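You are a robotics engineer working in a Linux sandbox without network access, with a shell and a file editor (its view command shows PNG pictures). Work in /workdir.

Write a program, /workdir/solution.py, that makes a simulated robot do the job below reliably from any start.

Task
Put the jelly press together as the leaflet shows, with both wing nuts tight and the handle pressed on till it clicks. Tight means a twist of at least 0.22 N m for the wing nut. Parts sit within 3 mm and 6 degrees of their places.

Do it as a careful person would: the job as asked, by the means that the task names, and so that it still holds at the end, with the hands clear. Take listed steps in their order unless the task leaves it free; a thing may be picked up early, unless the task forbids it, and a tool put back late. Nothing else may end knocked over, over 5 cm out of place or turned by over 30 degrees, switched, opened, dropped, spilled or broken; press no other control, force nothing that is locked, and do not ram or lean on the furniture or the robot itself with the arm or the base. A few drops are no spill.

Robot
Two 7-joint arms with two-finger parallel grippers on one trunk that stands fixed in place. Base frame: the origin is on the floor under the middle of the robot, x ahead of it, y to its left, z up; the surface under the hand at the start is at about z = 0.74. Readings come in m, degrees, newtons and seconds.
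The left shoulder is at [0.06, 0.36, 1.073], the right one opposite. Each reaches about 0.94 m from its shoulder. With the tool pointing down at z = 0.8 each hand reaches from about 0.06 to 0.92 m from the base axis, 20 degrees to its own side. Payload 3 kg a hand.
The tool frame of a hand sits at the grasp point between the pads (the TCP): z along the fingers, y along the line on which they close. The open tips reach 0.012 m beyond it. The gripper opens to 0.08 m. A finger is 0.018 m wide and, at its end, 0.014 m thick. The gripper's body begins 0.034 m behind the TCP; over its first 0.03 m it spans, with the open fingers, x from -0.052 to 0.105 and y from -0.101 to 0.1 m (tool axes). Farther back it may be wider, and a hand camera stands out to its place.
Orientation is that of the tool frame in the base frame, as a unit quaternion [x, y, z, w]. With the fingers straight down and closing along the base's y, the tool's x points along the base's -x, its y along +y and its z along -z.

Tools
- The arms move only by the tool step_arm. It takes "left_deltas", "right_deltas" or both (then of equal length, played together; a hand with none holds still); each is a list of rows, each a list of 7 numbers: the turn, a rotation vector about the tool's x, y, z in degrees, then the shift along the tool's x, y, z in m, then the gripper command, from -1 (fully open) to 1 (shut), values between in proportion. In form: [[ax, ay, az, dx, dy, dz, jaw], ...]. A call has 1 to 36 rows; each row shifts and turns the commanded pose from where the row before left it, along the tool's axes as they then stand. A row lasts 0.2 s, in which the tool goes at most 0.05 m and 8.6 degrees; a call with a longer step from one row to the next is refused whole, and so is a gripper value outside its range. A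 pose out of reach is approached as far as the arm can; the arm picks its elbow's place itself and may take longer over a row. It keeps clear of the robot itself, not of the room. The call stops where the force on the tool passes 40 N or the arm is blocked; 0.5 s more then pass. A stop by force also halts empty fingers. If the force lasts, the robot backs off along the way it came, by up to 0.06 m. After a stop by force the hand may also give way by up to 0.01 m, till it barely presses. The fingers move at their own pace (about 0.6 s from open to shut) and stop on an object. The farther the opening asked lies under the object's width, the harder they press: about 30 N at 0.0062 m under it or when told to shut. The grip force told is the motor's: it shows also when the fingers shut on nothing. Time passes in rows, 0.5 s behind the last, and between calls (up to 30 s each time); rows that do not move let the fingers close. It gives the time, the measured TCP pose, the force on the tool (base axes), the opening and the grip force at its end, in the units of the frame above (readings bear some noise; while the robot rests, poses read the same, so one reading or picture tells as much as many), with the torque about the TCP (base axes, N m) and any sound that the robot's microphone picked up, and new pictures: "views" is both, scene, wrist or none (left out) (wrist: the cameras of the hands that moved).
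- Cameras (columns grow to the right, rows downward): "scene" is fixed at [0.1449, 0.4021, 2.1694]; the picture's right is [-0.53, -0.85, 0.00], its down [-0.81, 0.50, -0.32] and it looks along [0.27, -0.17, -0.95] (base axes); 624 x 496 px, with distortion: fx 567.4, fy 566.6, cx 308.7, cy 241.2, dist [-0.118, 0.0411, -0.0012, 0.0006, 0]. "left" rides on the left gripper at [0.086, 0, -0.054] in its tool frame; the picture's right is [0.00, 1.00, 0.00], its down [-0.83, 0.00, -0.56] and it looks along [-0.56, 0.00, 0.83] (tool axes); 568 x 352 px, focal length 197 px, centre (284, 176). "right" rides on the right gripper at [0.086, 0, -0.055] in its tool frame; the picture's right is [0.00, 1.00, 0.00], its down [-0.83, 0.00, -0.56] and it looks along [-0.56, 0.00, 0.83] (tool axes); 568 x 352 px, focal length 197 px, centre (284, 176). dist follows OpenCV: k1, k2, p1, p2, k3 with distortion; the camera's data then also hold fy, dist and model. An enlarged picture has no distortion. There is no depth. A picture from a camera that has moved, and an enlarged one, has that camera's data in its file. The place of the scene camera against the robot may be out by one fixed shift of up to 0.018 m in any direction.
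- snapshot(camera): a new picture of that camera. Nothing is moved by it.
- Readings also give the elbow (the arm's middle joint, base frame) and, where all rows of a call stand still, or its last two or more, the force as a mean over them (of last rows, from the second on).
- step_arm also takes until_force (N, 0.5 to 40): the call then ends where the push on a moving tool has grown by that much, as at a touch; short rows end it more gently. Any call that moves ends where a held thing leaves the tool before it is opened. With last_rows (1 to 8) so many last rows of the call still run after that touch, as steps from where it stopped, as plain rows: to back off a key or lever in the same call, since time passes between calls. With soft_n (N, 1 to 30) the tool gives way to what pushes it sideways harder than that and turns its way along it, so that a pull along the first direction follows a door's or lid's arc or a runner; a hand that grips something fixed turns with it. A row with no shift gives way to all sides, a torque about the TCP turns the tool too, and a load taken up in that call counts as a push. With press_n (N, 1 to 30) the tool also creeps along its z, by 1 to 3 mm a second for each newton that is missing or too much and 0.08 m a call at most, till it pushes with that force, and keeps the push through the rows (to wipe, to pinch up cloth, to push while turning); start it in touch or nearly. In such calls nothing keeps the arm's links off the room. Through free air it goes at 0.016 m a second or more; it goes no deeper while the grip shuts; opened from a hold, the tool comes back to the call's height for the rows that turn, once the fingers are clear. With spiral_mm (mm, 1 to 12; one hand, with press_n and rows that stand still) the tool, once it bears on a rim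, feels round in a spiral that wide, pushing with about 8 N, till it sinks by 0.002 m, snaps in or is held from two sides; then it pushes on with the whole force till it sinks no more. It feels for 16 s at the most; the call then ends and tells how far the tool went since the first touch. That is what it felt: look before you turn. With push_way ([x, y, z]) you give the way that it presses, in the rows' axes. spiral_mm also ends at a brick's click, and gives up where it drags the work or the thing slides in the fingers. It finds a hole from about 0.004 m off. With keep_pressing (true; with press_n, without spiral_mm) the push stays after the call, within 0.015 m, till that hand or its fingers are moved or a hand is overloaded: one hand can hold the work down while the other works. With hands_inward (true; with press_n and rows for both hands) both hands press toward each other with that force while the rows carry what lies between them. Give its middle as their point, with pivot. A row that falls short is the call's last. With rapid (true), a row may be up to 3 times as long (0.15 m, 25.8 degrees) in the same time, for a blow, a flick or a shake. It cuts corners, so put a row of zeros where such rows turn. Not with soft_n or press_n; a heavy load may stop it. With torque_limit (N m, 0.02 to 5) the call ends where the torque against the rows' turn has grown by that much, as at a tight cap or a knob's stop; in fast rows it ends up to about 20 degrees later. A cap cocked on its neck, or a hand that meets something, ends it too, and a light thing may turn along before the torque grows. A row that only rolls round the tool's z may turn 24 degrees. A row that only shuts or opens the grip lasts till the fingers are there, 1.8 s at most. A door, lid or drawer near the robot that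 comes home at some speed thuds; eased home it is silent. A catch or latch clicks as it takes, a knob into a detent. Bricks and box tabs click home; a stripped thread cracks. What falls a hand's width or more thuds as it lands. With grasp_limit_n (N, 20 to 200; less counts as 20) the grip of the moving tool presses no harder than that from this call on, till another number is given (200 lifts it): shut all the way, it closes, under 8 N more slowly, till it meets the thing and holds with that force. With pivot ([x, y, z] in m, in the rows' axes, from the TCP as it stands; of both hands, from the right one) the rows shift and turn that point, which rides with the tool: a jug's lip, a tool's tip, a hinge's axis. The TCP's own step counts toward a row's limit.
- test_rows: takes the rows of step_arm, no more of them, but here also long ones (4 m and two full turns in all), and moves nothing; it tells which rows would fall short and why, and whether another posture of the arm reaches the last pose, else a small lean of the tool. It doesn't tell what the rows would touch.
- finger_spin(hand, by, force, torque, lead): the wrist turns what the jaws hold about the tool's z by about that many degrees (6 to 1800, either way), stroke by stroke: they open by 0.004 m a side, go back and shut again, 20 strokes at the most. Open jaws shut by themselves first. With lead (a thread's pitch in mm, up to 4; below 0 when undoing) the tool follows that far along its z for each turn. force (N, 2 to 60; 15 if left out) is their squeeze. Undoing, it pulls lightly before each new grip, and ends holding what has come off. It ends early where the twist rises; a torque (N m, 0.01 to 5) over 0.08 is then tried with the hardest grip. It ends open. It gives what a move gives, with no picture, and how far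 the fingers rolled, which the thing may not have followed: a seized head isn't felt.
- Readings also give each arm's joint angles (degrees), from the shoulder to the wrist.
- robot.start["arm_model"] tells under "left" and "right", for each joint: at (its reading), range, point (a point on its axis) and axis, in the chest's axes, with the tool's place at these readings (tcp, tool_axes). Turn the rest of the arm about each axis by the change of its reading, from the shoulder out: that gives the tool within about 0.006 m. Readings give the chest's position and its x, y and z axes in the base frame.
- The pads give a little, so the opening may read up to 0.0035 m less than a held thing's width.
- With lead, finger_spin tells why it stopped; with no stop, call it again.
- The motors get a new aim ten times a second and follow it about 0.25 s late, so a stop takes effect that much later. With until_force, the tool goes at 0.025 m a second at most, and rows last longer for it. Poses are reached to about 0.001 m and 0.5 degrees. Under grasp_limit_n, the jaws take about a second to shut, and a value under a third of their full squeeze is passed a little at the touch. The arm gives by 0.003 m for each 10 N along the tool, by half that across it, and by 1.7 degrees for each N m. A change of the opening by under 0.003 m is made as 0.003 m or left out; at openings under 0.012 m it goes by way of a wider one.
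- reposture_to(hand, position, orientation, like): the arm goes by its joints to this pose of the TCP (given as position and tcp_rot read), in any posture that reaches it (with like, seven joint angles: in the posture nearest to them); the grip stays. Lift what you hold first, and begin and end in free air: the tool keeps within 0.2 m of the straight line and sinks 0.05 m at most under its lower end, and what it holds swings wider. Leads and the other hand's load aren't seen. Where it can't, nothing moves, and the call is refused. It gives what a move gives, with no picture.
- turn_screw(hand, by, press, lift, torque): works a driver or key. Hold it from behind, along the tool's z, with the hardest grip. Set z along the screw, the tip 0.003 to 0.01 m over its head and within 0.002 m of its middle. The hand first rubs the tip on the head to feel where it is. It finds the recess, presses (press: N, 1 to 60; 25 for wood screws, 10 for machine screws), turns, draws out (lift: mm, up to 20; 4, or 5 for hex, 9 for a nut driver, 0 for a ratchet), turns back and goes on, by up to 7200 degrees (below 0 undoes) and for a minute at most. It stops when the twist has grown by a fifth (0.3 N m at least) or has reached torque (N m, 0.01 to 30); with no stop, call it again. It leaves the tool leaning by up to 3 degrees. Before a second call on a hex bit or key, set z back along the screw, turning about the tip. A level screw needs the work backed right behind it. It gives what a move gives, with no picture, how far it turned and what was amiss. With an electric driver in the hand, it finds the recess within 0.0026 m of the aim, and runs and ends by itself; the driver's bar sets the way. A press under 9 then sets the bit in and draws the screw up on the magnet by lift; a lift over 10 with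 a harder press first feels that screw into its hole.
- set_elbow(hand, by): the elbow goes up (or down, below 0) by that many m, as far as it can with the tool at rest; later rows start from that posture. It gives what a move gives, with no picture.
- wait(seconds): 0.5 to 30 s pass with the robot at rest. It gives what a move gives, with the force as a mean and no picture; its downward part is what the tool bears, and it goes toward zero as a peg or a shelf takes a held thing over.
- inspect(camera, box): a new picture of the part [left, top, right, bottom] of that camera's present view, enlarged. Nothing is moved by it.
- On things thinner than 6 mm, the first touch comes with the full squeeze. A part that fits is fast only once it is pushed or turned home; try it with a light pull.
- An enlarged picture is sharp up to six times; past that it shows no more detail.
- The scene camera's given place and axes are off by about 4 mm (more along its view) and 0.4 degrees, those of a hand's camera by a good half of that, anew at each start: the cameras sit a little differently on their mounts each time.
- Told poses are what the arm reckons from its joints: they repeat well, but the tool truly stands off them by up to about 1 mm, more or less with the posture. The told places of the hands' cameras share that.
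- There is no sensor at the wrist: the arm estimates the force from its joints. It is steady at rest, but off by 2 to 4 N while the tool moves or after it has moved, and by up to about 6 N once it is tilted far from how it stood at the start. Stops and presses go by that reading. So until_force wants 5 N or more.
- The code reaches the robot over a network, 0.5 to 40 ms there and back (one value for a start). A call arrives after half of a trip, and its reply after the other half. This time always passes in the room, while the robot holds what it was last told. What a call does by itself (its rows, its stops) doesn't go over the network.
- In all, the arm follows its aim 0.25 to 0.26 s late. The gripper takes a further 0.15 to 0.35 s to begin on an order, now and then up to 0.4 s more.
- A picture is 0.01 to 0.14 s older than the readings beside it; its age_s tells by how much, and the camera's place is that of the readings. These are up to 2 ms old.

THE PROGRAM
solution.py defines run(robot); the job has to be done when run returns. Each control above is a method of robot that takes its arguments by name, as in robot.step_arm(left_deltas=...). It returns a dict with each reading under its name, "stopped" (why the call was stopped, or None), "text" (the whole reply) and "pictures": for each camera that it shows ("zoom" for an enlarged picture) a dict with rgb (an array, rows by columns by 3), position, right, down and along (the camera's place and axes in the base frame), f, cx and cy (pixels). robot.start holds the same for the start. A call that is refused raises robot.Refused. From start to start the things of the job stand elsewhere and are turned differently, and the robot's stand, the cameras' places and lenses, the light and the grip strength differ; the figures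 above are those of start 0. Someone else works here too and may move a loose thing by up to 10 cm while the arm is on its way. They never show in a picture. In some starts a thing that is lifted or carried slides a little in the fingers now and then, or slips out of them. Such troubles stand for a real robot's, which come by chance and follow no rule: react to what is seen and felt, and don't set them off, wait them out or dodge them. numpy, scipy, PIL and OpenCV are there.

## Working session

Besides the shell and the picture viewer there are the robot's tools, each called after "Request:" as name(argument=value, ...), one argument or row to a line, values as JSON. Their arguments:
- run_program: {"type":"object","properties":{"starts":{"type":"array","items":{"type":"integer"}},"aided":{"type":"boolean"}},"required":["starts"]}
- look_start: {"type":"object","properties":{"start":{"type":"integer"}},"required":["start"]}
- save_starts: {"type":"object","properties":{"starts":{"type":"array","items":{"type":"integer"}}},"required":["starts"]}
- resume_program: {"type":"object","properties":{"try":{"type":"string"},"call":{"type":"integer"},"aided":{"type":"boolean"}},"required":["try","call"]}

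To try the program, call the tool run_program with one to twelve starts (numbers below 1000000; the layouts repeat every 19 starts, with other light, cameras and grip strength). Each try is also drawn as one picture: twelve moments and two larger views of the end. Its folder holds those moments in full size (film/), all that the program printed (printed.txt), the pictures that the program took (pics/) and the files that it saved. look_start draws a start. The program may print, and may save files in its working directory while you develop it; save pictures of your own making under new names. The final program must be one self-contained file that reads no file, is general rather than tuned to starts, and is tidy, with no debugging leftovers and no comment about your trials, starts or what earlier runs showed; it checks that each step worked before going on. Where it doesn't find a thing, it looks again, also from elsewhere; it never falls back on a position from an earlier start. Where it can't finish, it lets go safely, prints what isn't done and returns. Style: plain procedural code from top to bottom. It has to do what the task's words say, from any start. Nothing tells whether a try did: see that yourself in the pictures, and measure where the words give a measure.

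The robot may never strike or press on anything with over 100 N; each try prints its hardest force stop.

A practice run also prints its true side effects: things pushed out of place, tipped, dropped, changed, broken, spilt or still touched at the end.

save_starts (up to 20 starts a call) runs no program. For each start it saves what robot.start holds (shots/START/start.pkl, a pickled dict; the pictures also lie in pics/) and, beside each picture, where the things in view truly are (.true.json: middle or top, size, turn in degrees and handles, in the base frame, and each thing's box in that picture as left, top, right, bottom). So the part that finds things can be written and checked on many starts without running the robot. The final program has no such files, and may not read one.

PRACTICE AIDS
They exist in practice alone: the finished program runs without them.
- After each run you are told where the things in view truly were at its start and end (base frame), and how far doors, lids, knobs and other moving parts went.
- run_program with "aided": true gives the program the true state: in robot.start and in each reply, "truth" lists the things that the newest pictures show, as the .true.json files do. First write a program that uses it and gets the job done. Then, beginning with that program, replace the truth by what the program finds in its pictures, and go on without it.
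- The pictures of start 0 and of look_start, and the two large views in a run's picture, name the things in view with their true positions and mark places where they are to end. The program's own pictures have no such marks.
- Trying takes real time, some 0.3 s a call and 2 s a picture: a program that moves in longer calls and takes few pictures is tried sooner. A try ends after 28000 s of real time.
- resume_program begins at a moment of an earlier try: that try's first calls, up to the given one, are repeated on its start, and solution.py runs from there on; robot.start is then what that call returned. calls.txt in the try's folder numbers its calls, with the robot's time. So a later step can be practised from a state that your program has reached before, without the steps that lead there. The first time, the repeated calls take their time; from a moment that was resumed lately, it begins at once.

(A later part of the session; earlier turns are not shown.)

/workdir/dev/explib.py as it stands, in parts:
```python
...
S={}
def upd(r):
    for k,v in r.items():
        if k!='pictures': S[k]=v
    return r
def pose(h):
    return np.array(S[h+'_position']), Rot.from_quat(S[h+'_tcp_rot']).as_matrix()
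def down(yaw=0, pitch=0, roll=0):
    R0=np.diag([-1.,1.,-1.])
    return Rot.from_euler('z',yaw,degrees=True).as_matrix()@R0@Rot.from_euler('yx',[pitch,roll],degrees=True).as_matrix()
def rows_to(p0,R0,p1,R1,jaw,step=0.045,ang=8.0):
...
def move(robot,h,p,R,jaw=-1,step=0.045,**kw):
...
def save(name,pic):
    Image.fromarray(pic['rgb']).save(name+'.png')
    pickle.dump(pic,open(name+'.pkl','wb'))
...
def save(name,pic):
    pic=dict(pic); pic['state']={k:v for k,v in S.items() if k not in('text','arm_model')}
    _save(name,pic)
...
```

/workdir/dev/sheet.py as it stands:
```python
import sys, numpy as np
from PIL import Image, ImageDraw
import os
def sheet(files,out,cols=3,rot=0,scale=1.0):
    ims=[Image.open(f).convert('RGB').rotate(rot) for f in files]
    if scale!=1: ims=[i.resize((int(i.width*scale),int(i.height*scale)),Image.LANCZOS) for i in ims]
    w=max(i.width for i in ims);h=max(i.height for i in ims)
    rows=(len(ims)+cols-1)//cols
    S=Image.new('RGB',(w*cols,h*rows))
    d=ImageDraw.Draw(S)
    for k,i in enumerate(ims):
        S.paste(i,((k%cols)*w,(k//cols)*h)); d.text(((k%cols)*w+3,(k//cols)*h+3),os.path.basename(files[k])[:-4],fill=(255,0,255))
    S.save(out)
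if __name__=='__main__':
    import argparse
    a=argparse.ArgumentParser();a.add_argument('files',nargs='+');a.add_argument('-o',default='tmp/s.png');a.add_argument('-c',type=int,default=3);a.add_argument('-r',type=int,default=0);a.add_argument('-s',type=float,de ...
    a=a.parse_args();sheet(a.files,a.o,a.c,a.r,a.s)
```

View /workdir/tmp/o_hoop.png

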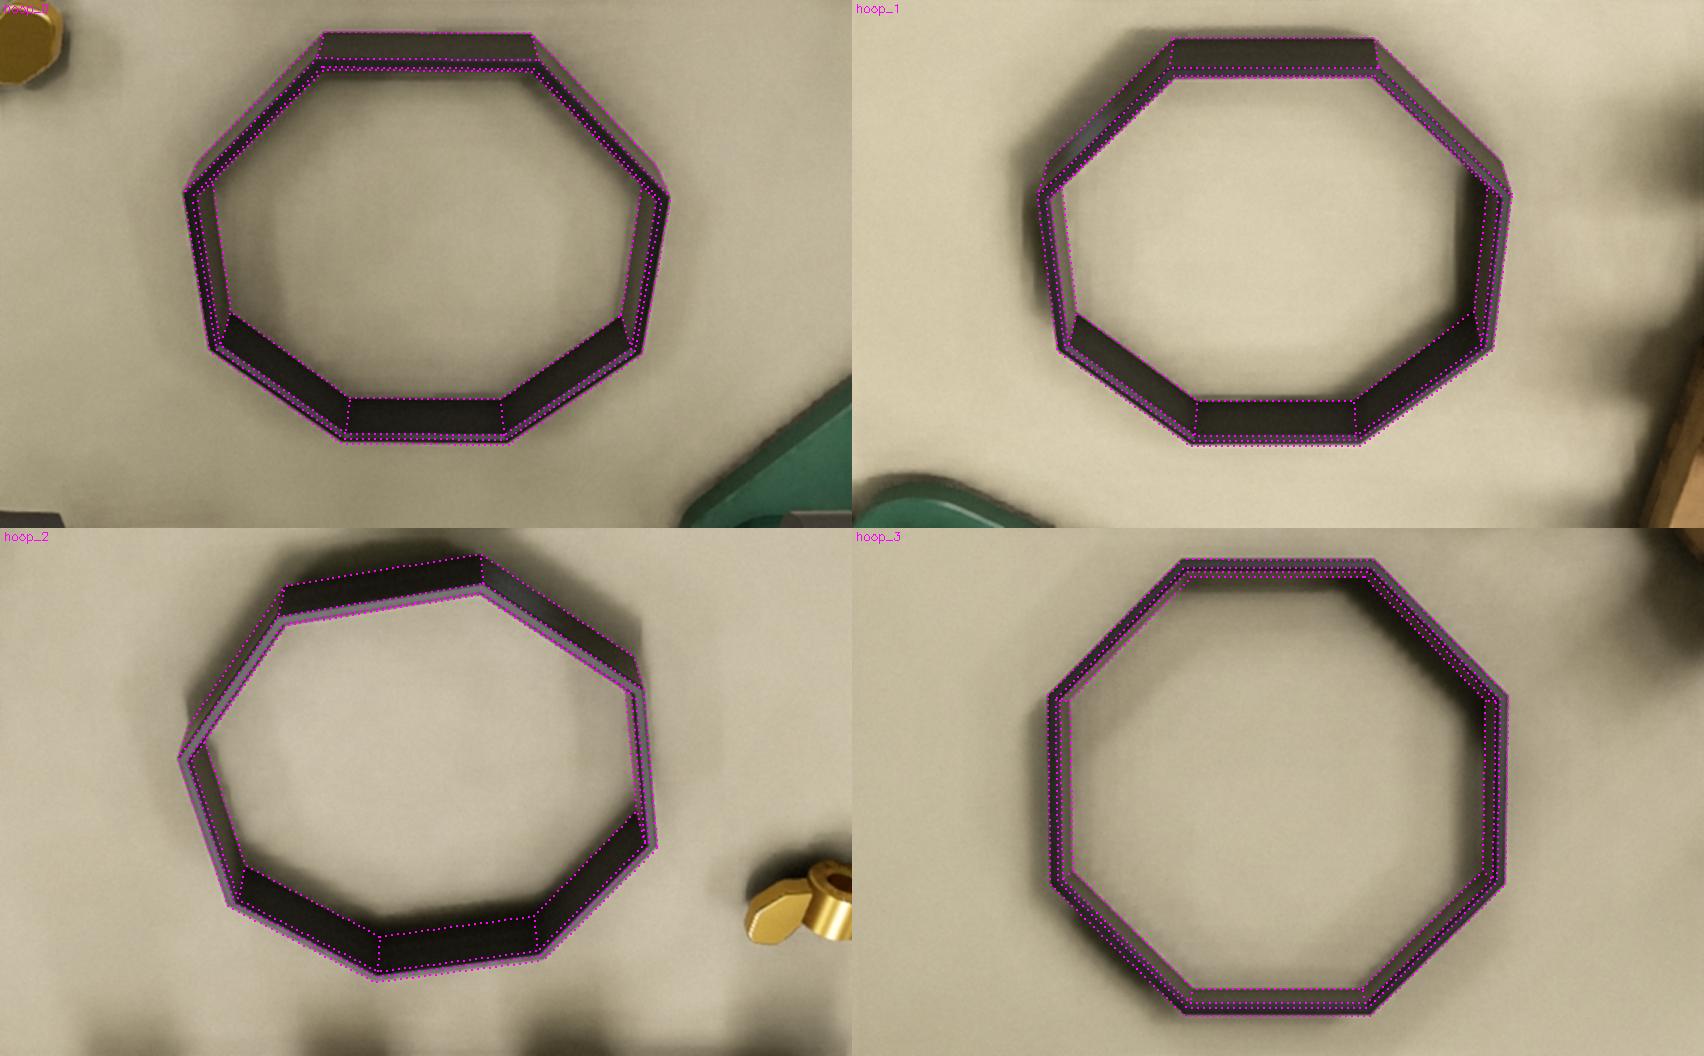

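```bash
cd /workdir; cat dev/explib.py > solution.py; cat >> solution.py <<'E'
def err(h,p,R):
    p2,R2=pose(h)
    return np.round((p2-p)*1000,1), np.round(np.degrees(Rot.from_matrix(R2@R.T).as_rotvec()),2)
def run(robot):
    upd(robot.start)
    for h in ('left','right'):
        for k,box in enumerate([[160,205,408,300],[150,215,244,274],[324,215,418,274]]):
            r=robot.inspect(camera=h,box=box); save(f'fing_{h}{k}',r['pictures']['zoom'])
    h='left'
    for p,R in (([0.55,0.3,1.03],down(30)),([0.7,0.2,1.02],down(-60,15))):
        p=np.array(p)
        move(robot,h,p,R)
        upd(robot.wait(seconds=1)); print('wait',err(h,p,R))
        upd(robot.step_arm(left_deltas=[[0,0,0,0,0,0,-1]]*3,views='none')); print('hold',err(h,p,R))
        for i in range(4):
            p0,R0=pose(h)
            upd(robot.step_arm(left_deltas=rows_to(p0,R0,p,R,-1),views='none')); print('corr',err(h,p,R),S['left_contact_force'])
        for i in range(4):
            upd(robot.step_arm(left_deltas=[[0,0,0,0.0003,0,0,-1]],views='none')); print('x+.3',err(h,p,R))
        for i in range(3):
            upd(robot.step_arm(left_deltas=[[0,0,0,0,0,0.002,-1]]*3,views='none')); print('z+6',err(h,p,R),S['left_contact_force'])
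        upd(robot.step_arm(left_deltas=[[0,0,0,0,0,0.004,-1]]*3,until_force=6,views='none')); print('z+12 uf',err(h,p,R),S['left_contact_force'])
    print(robot.test_rows(left_deltas=[[0,0,0,-0.3,0,0,-1],[0,0,170,0,0,0,-1]]))
E
```

```text
(no output)
```

Request:
run_program(
  starts=[4],
  aided=true,
)

```text
start 4: the program ran to its end; ended at 31 s after 37 calls; force stops 0; side effects: none; picture: runs/010_start4/film.png
truly, at the start (base frame, m): press base middle [0.565, 0.08, 0.852], turned -88.0 degrees; juice cup middle [0.522, 0.301, 0.763], turned -55.0 degrees; juice pan middle [0.7, 0.348, 0.752], turned 156.0 degrees; oak stave middle [0.439, -0.137, 0.794], turned 6.0 degrees; oak stave middle [0.445, -0.198, 0.794], turned 6.0 degrees; oak stave middle [0.451, -0.26, 0.794], turned 6.0 degrees; oak stave middle [0.457, -0.322, 0.794], turned 6.0 degrees; oak stave middle [0.499, -0.131, 0.794], turned 6.0 degrees; oak stave middle [0.505, -0.193, 0.794], turned 6.0 degrees; oak stave middle [0.511, -0.254, 0.794], turned 6.0 degrees; oak stave middle [0.516, -0.316, 0.794], turned 6.0 degrees; basket hoop middle [0.634, -0.131, 0.748], turned -95.0 degrees; press ram middle [0.508, 0.579, 0.788], turned -77.0 degrees; cross beam middle [0.858, -0.291, 0.757], turned 117.0 degrees; wing nut middle [0.507, 0.494, 0.749], turned -146.0 degrees; wing nut middle [0.628, -0.43, 0.749], turned 125.0 degrees
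truly, at the end (base frame, m): press base middle [0.565, 0.08, 0.852], turned -88.0 degrees; juice cup middle [0.522, 0.301, 0.763], turned -55.0 degrees; juice pan middle [0.7, 0.348, 0.752], turned 156.0 degrees; oak stave middle [0.439, -0.137, 0.794], turned 6.0 degrees; oak stave middle [0.445, -0.198, 0.794], turned 6.0 degrees; oak stave middle [0.451, -0.26, 0.794], turned 6.0 degrees; oak stave middle [0.457, -0.322, 0.794], turned 6.0 degrees; oak stave middle [0.499, -0.131, 0.794], turned 6.0 degrees; oak stave middle [0.505, -0.193, 0.794], turned 6.0 degrees; oak stave middle [0.511, -0.254, 0.794], turned 6.0 degrees; oak stave middle [0.516, -0.316, 0.794], turned 6.0 degrees; basket hoop middle [0.634, -0.131, 0.748], turned -95.0 degrees; press ram middle [0.508, 0.579, 0.788], turned -77.0 degrees; cross beam middle [0.858, -0.291, 0.757], turned 117.0 degrees; wing nut middle [0.507, 0.494, 0.749], turned -146.0 degrees; wing nut middle [0.628, -0.43, 0.749], turned 125.0 degrees
rees; no clear posture reaches the last pose from here)', 'left hand would fall short': 'row 1, 2 (row 1: the arm is stretched; short by 0.154 m and 0.0 degrees; no clear posture reaches the last pose from here)', 'truth': [{'name': 'press base', 'centre': [0.565, 0.08, 0.852], 'size': [0.24, 0.239, 0.224], 'yaw': -88.0, 'tilt': 0, 'foot_top_z': [0.74, 0.964]}, {'name': 'juice cup', 'centre': [0.522, 0.301, 0.763], 'size': [0.054, 0.054, 0.046], 'yaw': -55.0, 'tilt': 0, 'foot_top_z': [0.74, 0.786]}, {'name': 'juice pan', 'centre': [0.7, 0.348, 0.752], 'size': [0.15, 0.177, 0.024], 'yaw': 156.0, 'tilt': 0, 'foot_top_z': [0.74, 0.764]}, {'name': 'oak stave', 'centre': [0.439, -0.137, 0.794], 'size': [0.014, 0.029, 0.095], 'yaw': 6.0, 'tilt': 0, 'foot_top_z': [0.747, 0.842]},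 {'name': 'oak stave', 'centre': [0.445, -0.198, 0.794], 'size': [0.014, 0.029, 0.095], 'yaw': 6.0, 'tilt': 0, 'foot_top_z': [0.747, 0.842]}, {'name': 'oak stave', 'centre': [0.451, -0.26, 0.794], 'size': [0.014, 0.029, 0.095], 'yaw': 6.0, 'tilt': 0, 'foot_top_z': [0.747, 0.842]}, {'name': 'oak stave', 'centre': [0.457, -0.322, 0.794], 'size': [0.014, 0.029, 0.095], 'yaw': 6.0, 'tilt': 0, 'foot_top_z': [0.747, 0.842]}, {'name': 'oak stave', 'centre': [0.499, -0.131, 0.794], 'size': [0.014, 0.029, 0.095], 'yaw': 6.0, 'tilt': 0, 'foot_top_z': [0.747, 0.842]}, {'name': 'oak stave', 'centre': [0.505, -0.193, 0.794], 'size': [0.014, 0.029, 0.095], 'yaw': 6.0, 'tilt': 0, 'foot_top_z': [0.747, 0.842]}, {'name': 'oak stave', 'centre': [0.511, -0.254, 0.794], 'size': [0.014, 0.029, 0.095], 'yaw': 6.0, 'tilt': 0, 'foot_top_z': [0.747, 0.842]}, {'name': 'oak stave', 'centre': [0.516, -0.316, 0.794], 'size': [0.014, 0.029, 0.095], 'yaw': 6.0, 'tilt': 0, 'foot_top_z': [0.747, 0.842]}, {'name': 'basket hoop', 'centre': [0.634, -0.131, 0.748], 'size': [0.109, 0.109, 0.016], 'yaw': -95.0, 'tilt': 0, 'foot_top_z': [0.74, 0.756]}, {'name': 'press ram', 'centre': [0.508, 0.579, 0.788], 'size': [0.078, 0.078, 0.096], 'yaw': -77.0, 'tilt': 0, 'foot_top_z': [0.74, 0.836]}, {'name': 'cross beam', 'centre': [0.858, -0.291, 0.757], 'size': [0.216, 0.034, 0.083], 'yaw': 117.0, 'tilt': 90, 'foot_top_z': [0.735, 0.779]}, {'name': 'wing nut', 'centre': [0.507, 0.494, 0.749], 'size': [0.042, 0.018, 0.022], 'yaw': -146.0, 'tilt': 90, 'foot_top_z': [0.74, 0.758]}, {'name': 'wing nut', 'centre': [0.628, -0.43, 0.749], 'size': [0.042, 0.018, 0.022], 'yaw': 125.0, 'tilt': 90, 'foot_top_z': [0.74, 0.758]}], 'pictures': {}}
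```

```bash
cd /workdir/runs/010_start4; head -12 printed.txt | cut -c1-200; python3 ../../dev/sheet.py fing_left[12].png fing_right[12].png -o ../../tmp/s.png -c 2 -s 1.5
```

```text
left at [0.55   0.3003 1.0302] err [0.  0.3 0.2] 0.12 [6.3, -6.5, 0.6, 132.5, 0.1, 54.1, 36.9]
wait (array([-0.1,  0.2,  0.1]), array([-0.03,  0.11,  0.02]))
hold (array([-0.1,  0.2,  0.2]), array([-0.03,  0.11,  0.02]))
corr (array([-0.1,  0.2,  0.2]), array([-0.03,  0.11,  0.02])) [-0.4, -0.1, -2.3]
corr (array([-0.1,  0.2,  0.2]), array([-0.03,  0.11,  0.02])) [-0.3, 0.0, -2.4]
corr (array([-0.1,  0.2,  0.2]), array([-0.03,  0.11,  0.02])) [-0.3, -0.1, -2.3]
corr (array([ 0.3, -0.9, -0.1]), array([-0.13, -0.39,  0.02])) [0.9, -0.8, 0.1]
x+.3 (array([ 0.4, -0.4, -0.2]), array([-0.13, -0.39,  0.02]))
x+.3 (array([ 0.4, -0.4, -0.2]), array([-0.13, -0.39,  0.02]))
x+.3 (array([-1. , -1.2, -0.2]), array([-0.13, -0.39,  0.02]))
x+.3 (array([-0.9, -1.1, -0.2]), array([-0.13, -0.39,  0.02]))
z+6 (array([-0.7, -1.1, -6.4]), array([-0.13, -0.39,  0.02])) [1.5, -1.9, -0.7]
```

View /workdir/tmp/s.png

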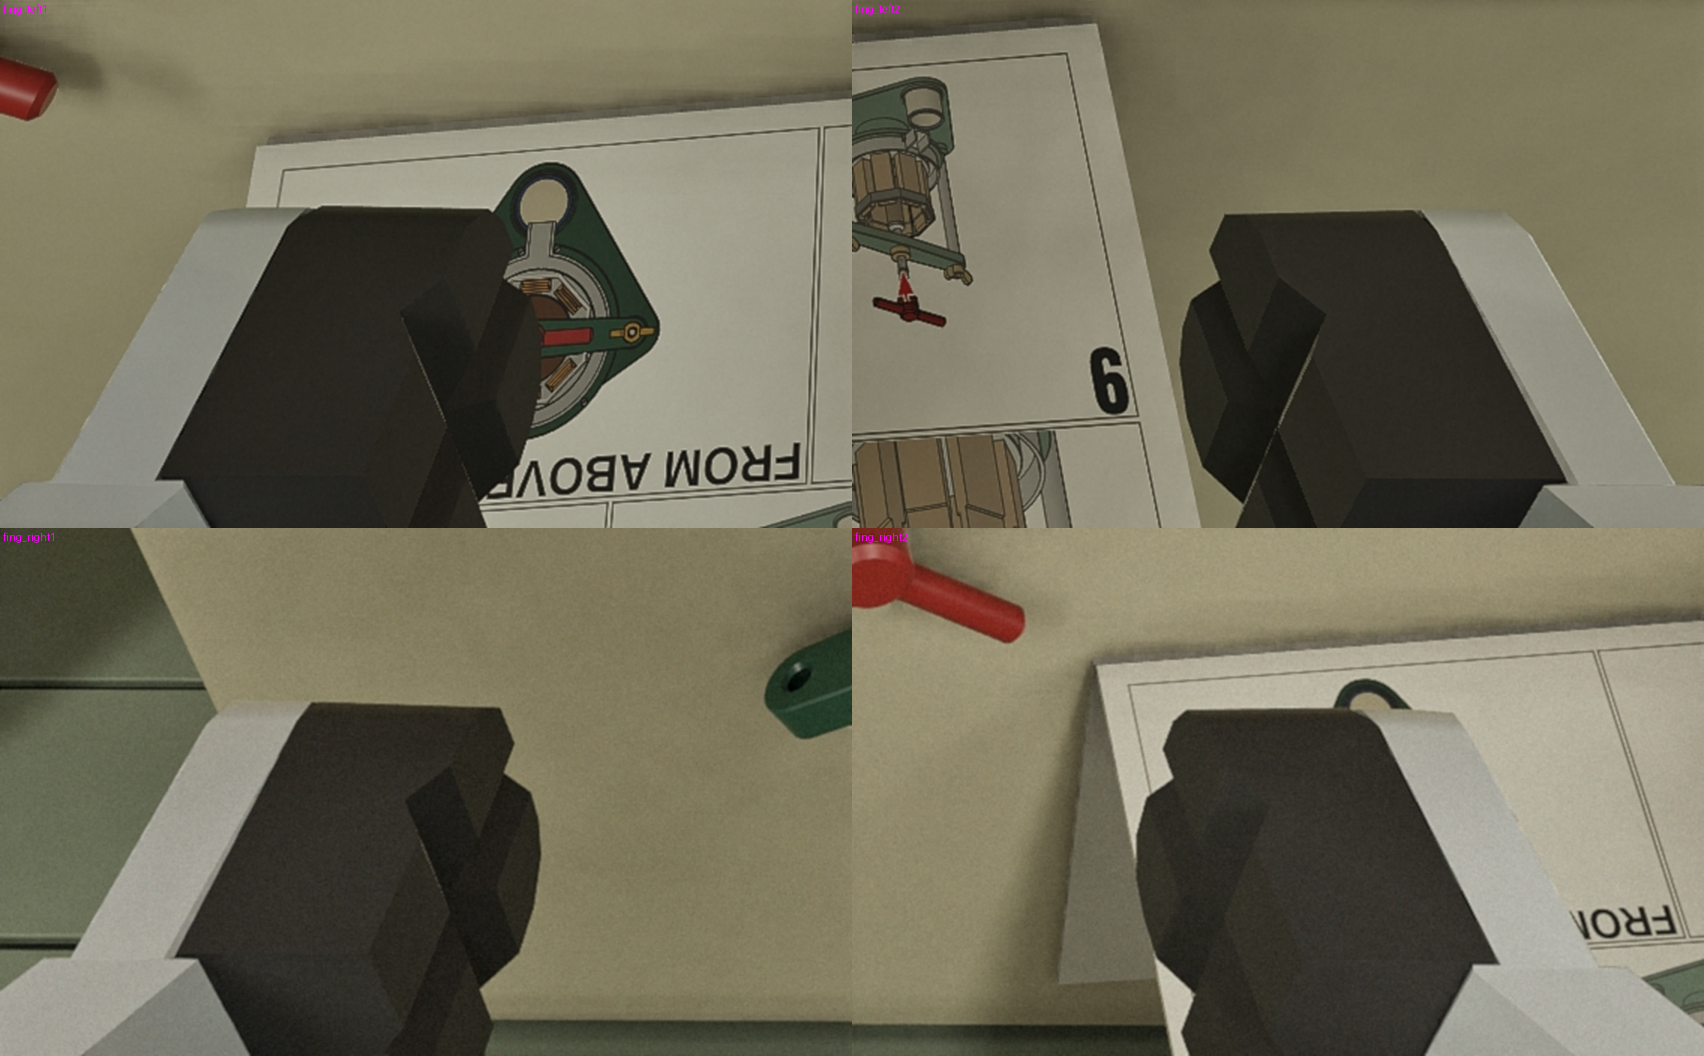

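```bash
cd /workdir/runs/010_start4; tail -n +12 printed.txt | cut -c1-330
```

```text
z+6 (array([-0.7, -1.1, -6.4]), array([-0.13, -0.39,  0.02])) [1.5, -1.9, -0.7]
z+6 (array([ -0.8,  -1. , -12.8]), array([-0.13, -0.39,  0.02])) [-1.1, -0.3, 0.7]
z+6 (array([ -0.6,  -0.9, -18.3]), array([-0.13, -0.39,  0.02])) [2.5, -0.8, -2.2]
z+12 uf (array([ -0.3,  -0.9, -30.3]), array([-0.13, -0.39,  0.02])) [2.3, 0.5, -0.1]
left at [0.6995 0.1996 1.0197] err [-0.5 -0.4 -0.3] 0.52 [10.2, 29.5, 8.8, 83.3, -14.8, 79.5, -37.6]
wait (array([-0.4, -0.5, -0.8]), array([ 0.47, -0.  , -0.19]))
hold (array([-0.3, -0.5, -0.8]), array([ 0.47, -0.  , -0.19]))
corr (array([-0.3, -0.4,  0.2]), array([-0.04,  0.03, -0.16])) [2.8, -1.0, -1.3]
corr (array([-0.1,  0.7,  0.5]), array([-0.04,  0.13,  0.37])) [1.2, 0.7, -1.6]
corr (array([ 0.6, -0.6, -0.9]), array([-0.03,  0.02, -0.06])) [0.7, 0.0, -0.6]
corr (array([-0.4, -0.5,  0.3]), array([-0.03,  0.02, -0.06])) [-0.1, 0.6, -1.0]
x+.3 (array([-0.2,  0.7,  0.4]), array([-0.03,  0.02, -0.06]))
x+.3 (array([-0.2,  0.7,  0.5]), array([-0.03,  0.02, -0.06]))
x+.3 (array([-0.2,  0.7,  0.4]), array([-0.03,  0.02, -0.06]))
x+.3 (array([-1.1,  1. ,  0.3]), array([-0.03,  0.02, -0.06]))
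z+6 (array([-1.6,  2.3, -5.1]), array([-0.03,  0.02, -0.06])) [0.2, 0.6, -1.3]
z+6 (array([ -2.1,   3.6, -10.5]), array([-0.03,  0.02, -0.06])) [0.7, 0.9, -1.1]
z+6 (array([ -3.1,   5. , -16.9]), array([-0.03,  0.02, -0.06])) [2.8, 0.4, 0.0]
z+12 uf (array([ -4.3,   8. , -28.8]), array([-0.03,  0.02, -0.06])) [-0.6, 2.2, -0.9]
{'stopped': None, 'text': 'left hand would fall short: row 1, 2 (row 1: the arm is stretched; short by 0.154 m and 0.0 degrees; no clear posture reaches the last pose from here)', 'left hand would fall short': 'row 1, 2 (row 1: the arm is stretched; short by 0.154 m and 0.0 degrees; no clear posture reaches the last pose from he
```

```bash
cd /workdir; cat dev/explib.py > solution.py; cat >> solution.py <<'E'
def err(h,p,R):
    p2,R2=pose(h)
    return np.round((p2-p)*1000,1).tolist(), np.round(np.degrees(Rot.from_matrix(R2@R.T).as_rotvec()),2).tolist(), S[h+'_contact_force']
def run(robot):
    upd(robot.start)
    h='left'
    C=list(pose(h))
    def go(p,R,step=0.045,**kw):
        upd(robot.step_arm(left_deltas=rows_to(C[0],C[1],np.array(p),R,-1,step),views='none',**kw)); C[:]=[np.array(p),R]
    rng=np.random.default_rng(0)
    for i in range(8):
        p=np.array([0.55,0.3,1.05])+rng.uniform(-1,1,3)*[0.1,0.1,0.03]; R=down(rng.uniform(-90,60))
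        go(p,R); print('big',*err(h,p,R))
    for p,R in (([0.55,0.3,1.03],down(30)),([0.7,0.2,1.02],down(-60,15))):
        p=np.array(p)
        go(p,R); print('arrive',*err(h,p,R))
        for i in range(3):
            go(p+[0,0,0.01],R); go(p,R); print('updown',*err(h,p,R))
        for i in range(5):
            p2,R2=pose(h); q=C[0]+(p-p2); Q=R@R2.T@C[1]
            go(q+[0,0,0.01],Q); go(q,Q); print('updown+corr',*err(h,p,R))
        for i in range(5):
            p2,R2=pose(h); q=C[0]+(p-p2); Q=R@R2.T@C[1]
            rows=rows_to(C[0],C[1],q,Q,-1)
            for a in (1.0,0.6,0.3):
                rows+=[[a,a,a,a*.002,a*.002,-a*.002,-1],[-2*a,-2*a,-2*a,-a*.004,-a*.004,a*.004,-1],[a,a,a,a*.002,a*.002,-a*.002,-1]]
            upd(robot.step_arm(left_deltas=rows,views='none')); C[:]=[q,Q]; print('dither+corr',*err(h,p,R))
        go(p,R)
        for i in range(10):
            go(C[0]+[0,0.0002,0],R); print('creep y',*err(h,C[0],R))
E
```

```text
(no output)
```

Request:
run_program(
  starts=[4],
  aided=true,
)

```text
start 4: the program ran to its end; ended at 89 s after 74 calls; force stops 0; side effects: none; picture: runs/011_start4/film.png
truly, at the start (base frame, m): press base middle [0.565, 0.08, 0.852], turned -88.0 degrees; juice cup middle [0.522, 0.301, 0.763], turned -55.0 degrees; juice pan middle [0.7, 0.348, 0.752], turned 156.0 degrees; oak stave middle [0.439, -0.137, 0.794], turned 6.0 degrees; oak stave middle [0.445, -0.198, 0.794], turned 6.0 degrees; oak stave middle [0.451, -0.26, 0.794], turned 6.0 degrees; oak stave middle [0.457, -0.322, 0.794], turned 6.0 degrees; oak stave middle [0.499, -0.131, 0.794], turned 6.0 degrees; oak stave middle [0.505, -0.193, 0.794], turned 6.0 degrees; oak stave middle [0.511, -0.254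, 0.794], turned 6.0 degrees; oak stave middle [0.516, -0.316, 0.794], turned 6.0 degrees; basket hoop middle [0.634, -0.131, 0.748], turned -95.0 degrees; press ram middle [0.508, 0.579, 0.788], turned -77.0 degrees; cross beam middle [0.858, -0.291, 0.757], turned 117.0 degrees; wing nut middle [0.507, 0.494, 0.749], turned -146.0 degrees; wing nut middle [0.628, -0.43, 0.749], turned 125.0 degrees
truly, at the end (base frame, m): press base middle [0.565, 0.08, 0.852], turned -88.0 degrees; juice cup middle [0.522, 0.301, 0.763], turned -55.0 degrees; juice pan middle [0.7, 0.348, 0.752], turned 156.0 degrees; oak stave middle [0.439, -0.137, 0.794], turned 6.0 degrees; oak stave middle [0.445, -0.198, 0.794], turned 6.0 degrees; oak stave middle [0.451, -0.26, 0.794], turned 6.0 degrees; oak stave middle [0.457, -0.322, 0.794], turned 6.0 degrees; oak stave middle [0.499, -0.131, 0.794], turned 6.0 degrees; oak stave middle [0.505, -0.193, 0.794], turned 6.0 degrees; oak stave middle [0.511, -0.254, 0.794], turned 6.0 degrees; oak stave middle [0.516, -0.316, 0.794], turned 6.0 degrees; basket hoop middle [0.634, -0.131, 0.748], turned -95.0 degrees; press ram middle [0.508, 0.579, 0.788], turned -77.0 degrees; cross beam middle [0.858, -0.291, 0.757], turned 117.0 degrees; wing nut middle [0.507, 0.494, 0.749], turned -146.0 degrees; wing nut middle [0.628, -0.43, 0.749], turned 125.0 degrees

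dither+corr [0.2, 0.0, -0.8] [0.14, -0.08, -0.2] [-1.4, 0.0, -0.9]
dither+corr [-0.5, -0.2, 0.8] [0.0, 0.0, 0.27] [1.9, 0.0, -0.4]
dither+corr [-0.1, -0.9, -0.7] [-0.11, -0.03, -0.45] [1.4, -1.0, -1.4]
dither+corr [0.4, -0.6, 0.4] [0.0, 0.0, 0.27] [1.5, -0.8, -0.2]
dither+corr [-0.5, -0.2, -0.2] [0.0, 0.0, 0.13] [2.4, 1.6, -1.5]
creep y [-1.0, -1.6, 0.7] [0.0, 0.0, 0.13] [1.8, 1.5, -2.5]
creep y [-1.0, -1.8, 0.7] [0.0, 0.0, 0.13] [1.7, 1.6, -2.5]
creep y [-1.0, -2.0, 0.7] [0.0, 0.0, 0.13] [1.8, 1.6, -2.5]
creep y [-1.0, -2.2, 0.7] [0.0, 0.0, 0.13] [1.8, 1.6, -2.5]
creep y [-0.4, -1.2, 1.0] [0.0, 0.0, 0.13] [2.0, -0.1, -2.0]
creep y [-0.5, -1.4, 0.9] [0.0, 0.0, 0.13] [2.0, -0.2, -2.0]
creep y [-0.5, -1.6, 0.9] [0.0, 0.0, 0.13] [2.0, -0.1, -2.1]
creep y [-0.5, -1.8, 0.9] [0.0, 0.0, 0.13] [2.0, -0.2, -2.0]
creep y [-0.5, -2.0, 0.9] [0.0, 0.0, 0.13] [1.9, -0.1, -2.1]
creep y [-0.4, -1.3, 1.0] [0.0, 0.0, 0.13] [1.3, 0.1, -3.5]
arrive [-1.0, -0.7, 2.0] [-0.12, -0.04, -0.42] [2.4, 0.5, -0.1]
updown [-0.8, -1.7, 1.3] [-0.1, -0.07, -0.17] [0.3, 1.8, -1.4]
updown [-0.7, -1.5, 1.0] [-0.1, -0.07, -0.17] [0.1, -1.7, -1.3]
updown [-0.8, -1.5, 1.2] [-0.1, -0.07, -0.17] [0.1, 0.5, -1.5]
updown+corr [-0.4, 0.2, 0.4] [-0.1, -0.07, -0.17] [1.1, -1.1, -1.9]
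updown+corr [0.5, -0.1, -0.1] [-0.1, 0.03, 0.36] [0.4, -0.7, -1.2]
updown+corr [-0.3, -0.4, -0.2] [0.42, -0.11, -0.1] [0.5, -0.7, 0.4]
updown+corr [-0.1, 0.7, 0.2] [-0.1, -0.07, -0.17] [0.5, 0.4, 0.0]
updown+corr [-0.2, -0.6, 0.1] [-0.0, 0.23, 0.28] [0.9, -0.3, -0.4]
dither+corr [0.1, 0.8, -0.7] [-0.02, 0.28, -0.13] [-1.0, -0.1, -2.3]
dither+corr [-0.2, 0.1, 0.7] [-0.01, -0.4, -0.05] [2.7, -1.5, -0.8]
dither+corr [-0.7, 0.2, 0.4] [0.04, 0.08, 0.26] [3.0, -1.2, -2.4]
dither+corr [-0.1, 0.0, -0.4] [0.02, 0.13, -0.15] [1.7, -0.8, -0.9]
dither+corr [-0.4, -0.1, 0.4] [0.13, 0.06, -0.06] [0.9, -0.9, 0.2]
creep y [-2.7, -0.9, 1.1] [0.13, 0.06, -0.06] [2.5, 0.6, -1.4]
creep y [-2.7, -1.1, 1.1] [0.13, 0.06, -0.06] [2.5, 0.7, -1.4]
creep y [-2.7, -1.3, 1.1] [0.13, 0.06, -0.06] [2.5, 0.7, -1.4]
creep y [-2.4, -0.5, 2.1] [0.13, 0.06, -0.06] [1.4, -0.9, -2.6]
creep y [-2.4, -0.7, 2.1] [0.13, 0.06, -0.06] [1.4, -0.9, -2.6]
creep y [-2.4, -0.9, 2.1] [0.13, 0.06, -0.06] [1.4, -0.9, -2.6]
creep y [-3.4, -0.9, 2.2] [0.13, 0.06, -0.06] [1.4, 0.4, -2.2]
creep y [-3.4, -1.2, 2.3] [0.13, 0.06, -0.06] [1.4, 0.3, -2.1]
creep y [-3.2, -0.1, 2.2] [0.13, 0.06, -0.06] [-0.3, 0.8, -1.8]
creep y [-3.2, -0.4, 2.4] [0.13, 0.06, -0.06] [-0.3, 0.8, -1.8]
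```

```bash
cd /workdir/runs/011_start4; head -14 printed.txt
```

```text
big [0.6, 0.7, 0.5] [-0.24, 0.08, -0.21] [1.0, -2.2, -1.1]
big [0.0, -0.1, -0.2] [0.02, -0.11, 0.27] [-0.4, -1.6, -1.6]
big [0.1, -0.0, 0.4] [-0.24, -0.08, -0.25] [1.5, -1.2, -1.4]
big [-0.1, -0.4, 0.7] [0.06, 0.1, 0.15] [1.0, 0.9, -1.6]
big [-0.1, 0.3, 0.6] [-0.22, 0.05, 0.11] [-0.9, -1.0, -0.2]
big [-1.0, 0.4, 0.7] [0.01, -0.11, -0.08] [1.1, -0.4, -2.7]
big [-0.4, 0.7, 0.9] [0.3, 0.16, 0.1] [1.4, 2.3, -1.1]
big [0.4, 0.5, 1.3] [0.11, -0.03, -0.13] [1.5, -1.5, -2.6]
arrive [-0.2, 0.6, 1.0] [0.0, 0.0, 0.13] [2.5, -0.2, -0.6]
updown [-0.4, 0.4, 1.5] [-0.11, -0.03, 0.02] [0.5, -1.0, 0.2]
updown [-0.6, 0.5, 1.8] [-0.11, -0.03, 0.02] [1.2, 1.1, -0.2]
updown [-0.8, 0.4, 1.2] [-0.11, -0.03, 0.02] [0.2, 0.3, 1.9]
updown+corr [0.7, 0.1, 0.6] [-0.11, -0.03, 0.02] [0.0, -0.7, -0.7]
updown+corr [0.1, 0.2, -0.1] [-0.11, -0.03, 0.02] [0.0, 1.9, -0.9]
```

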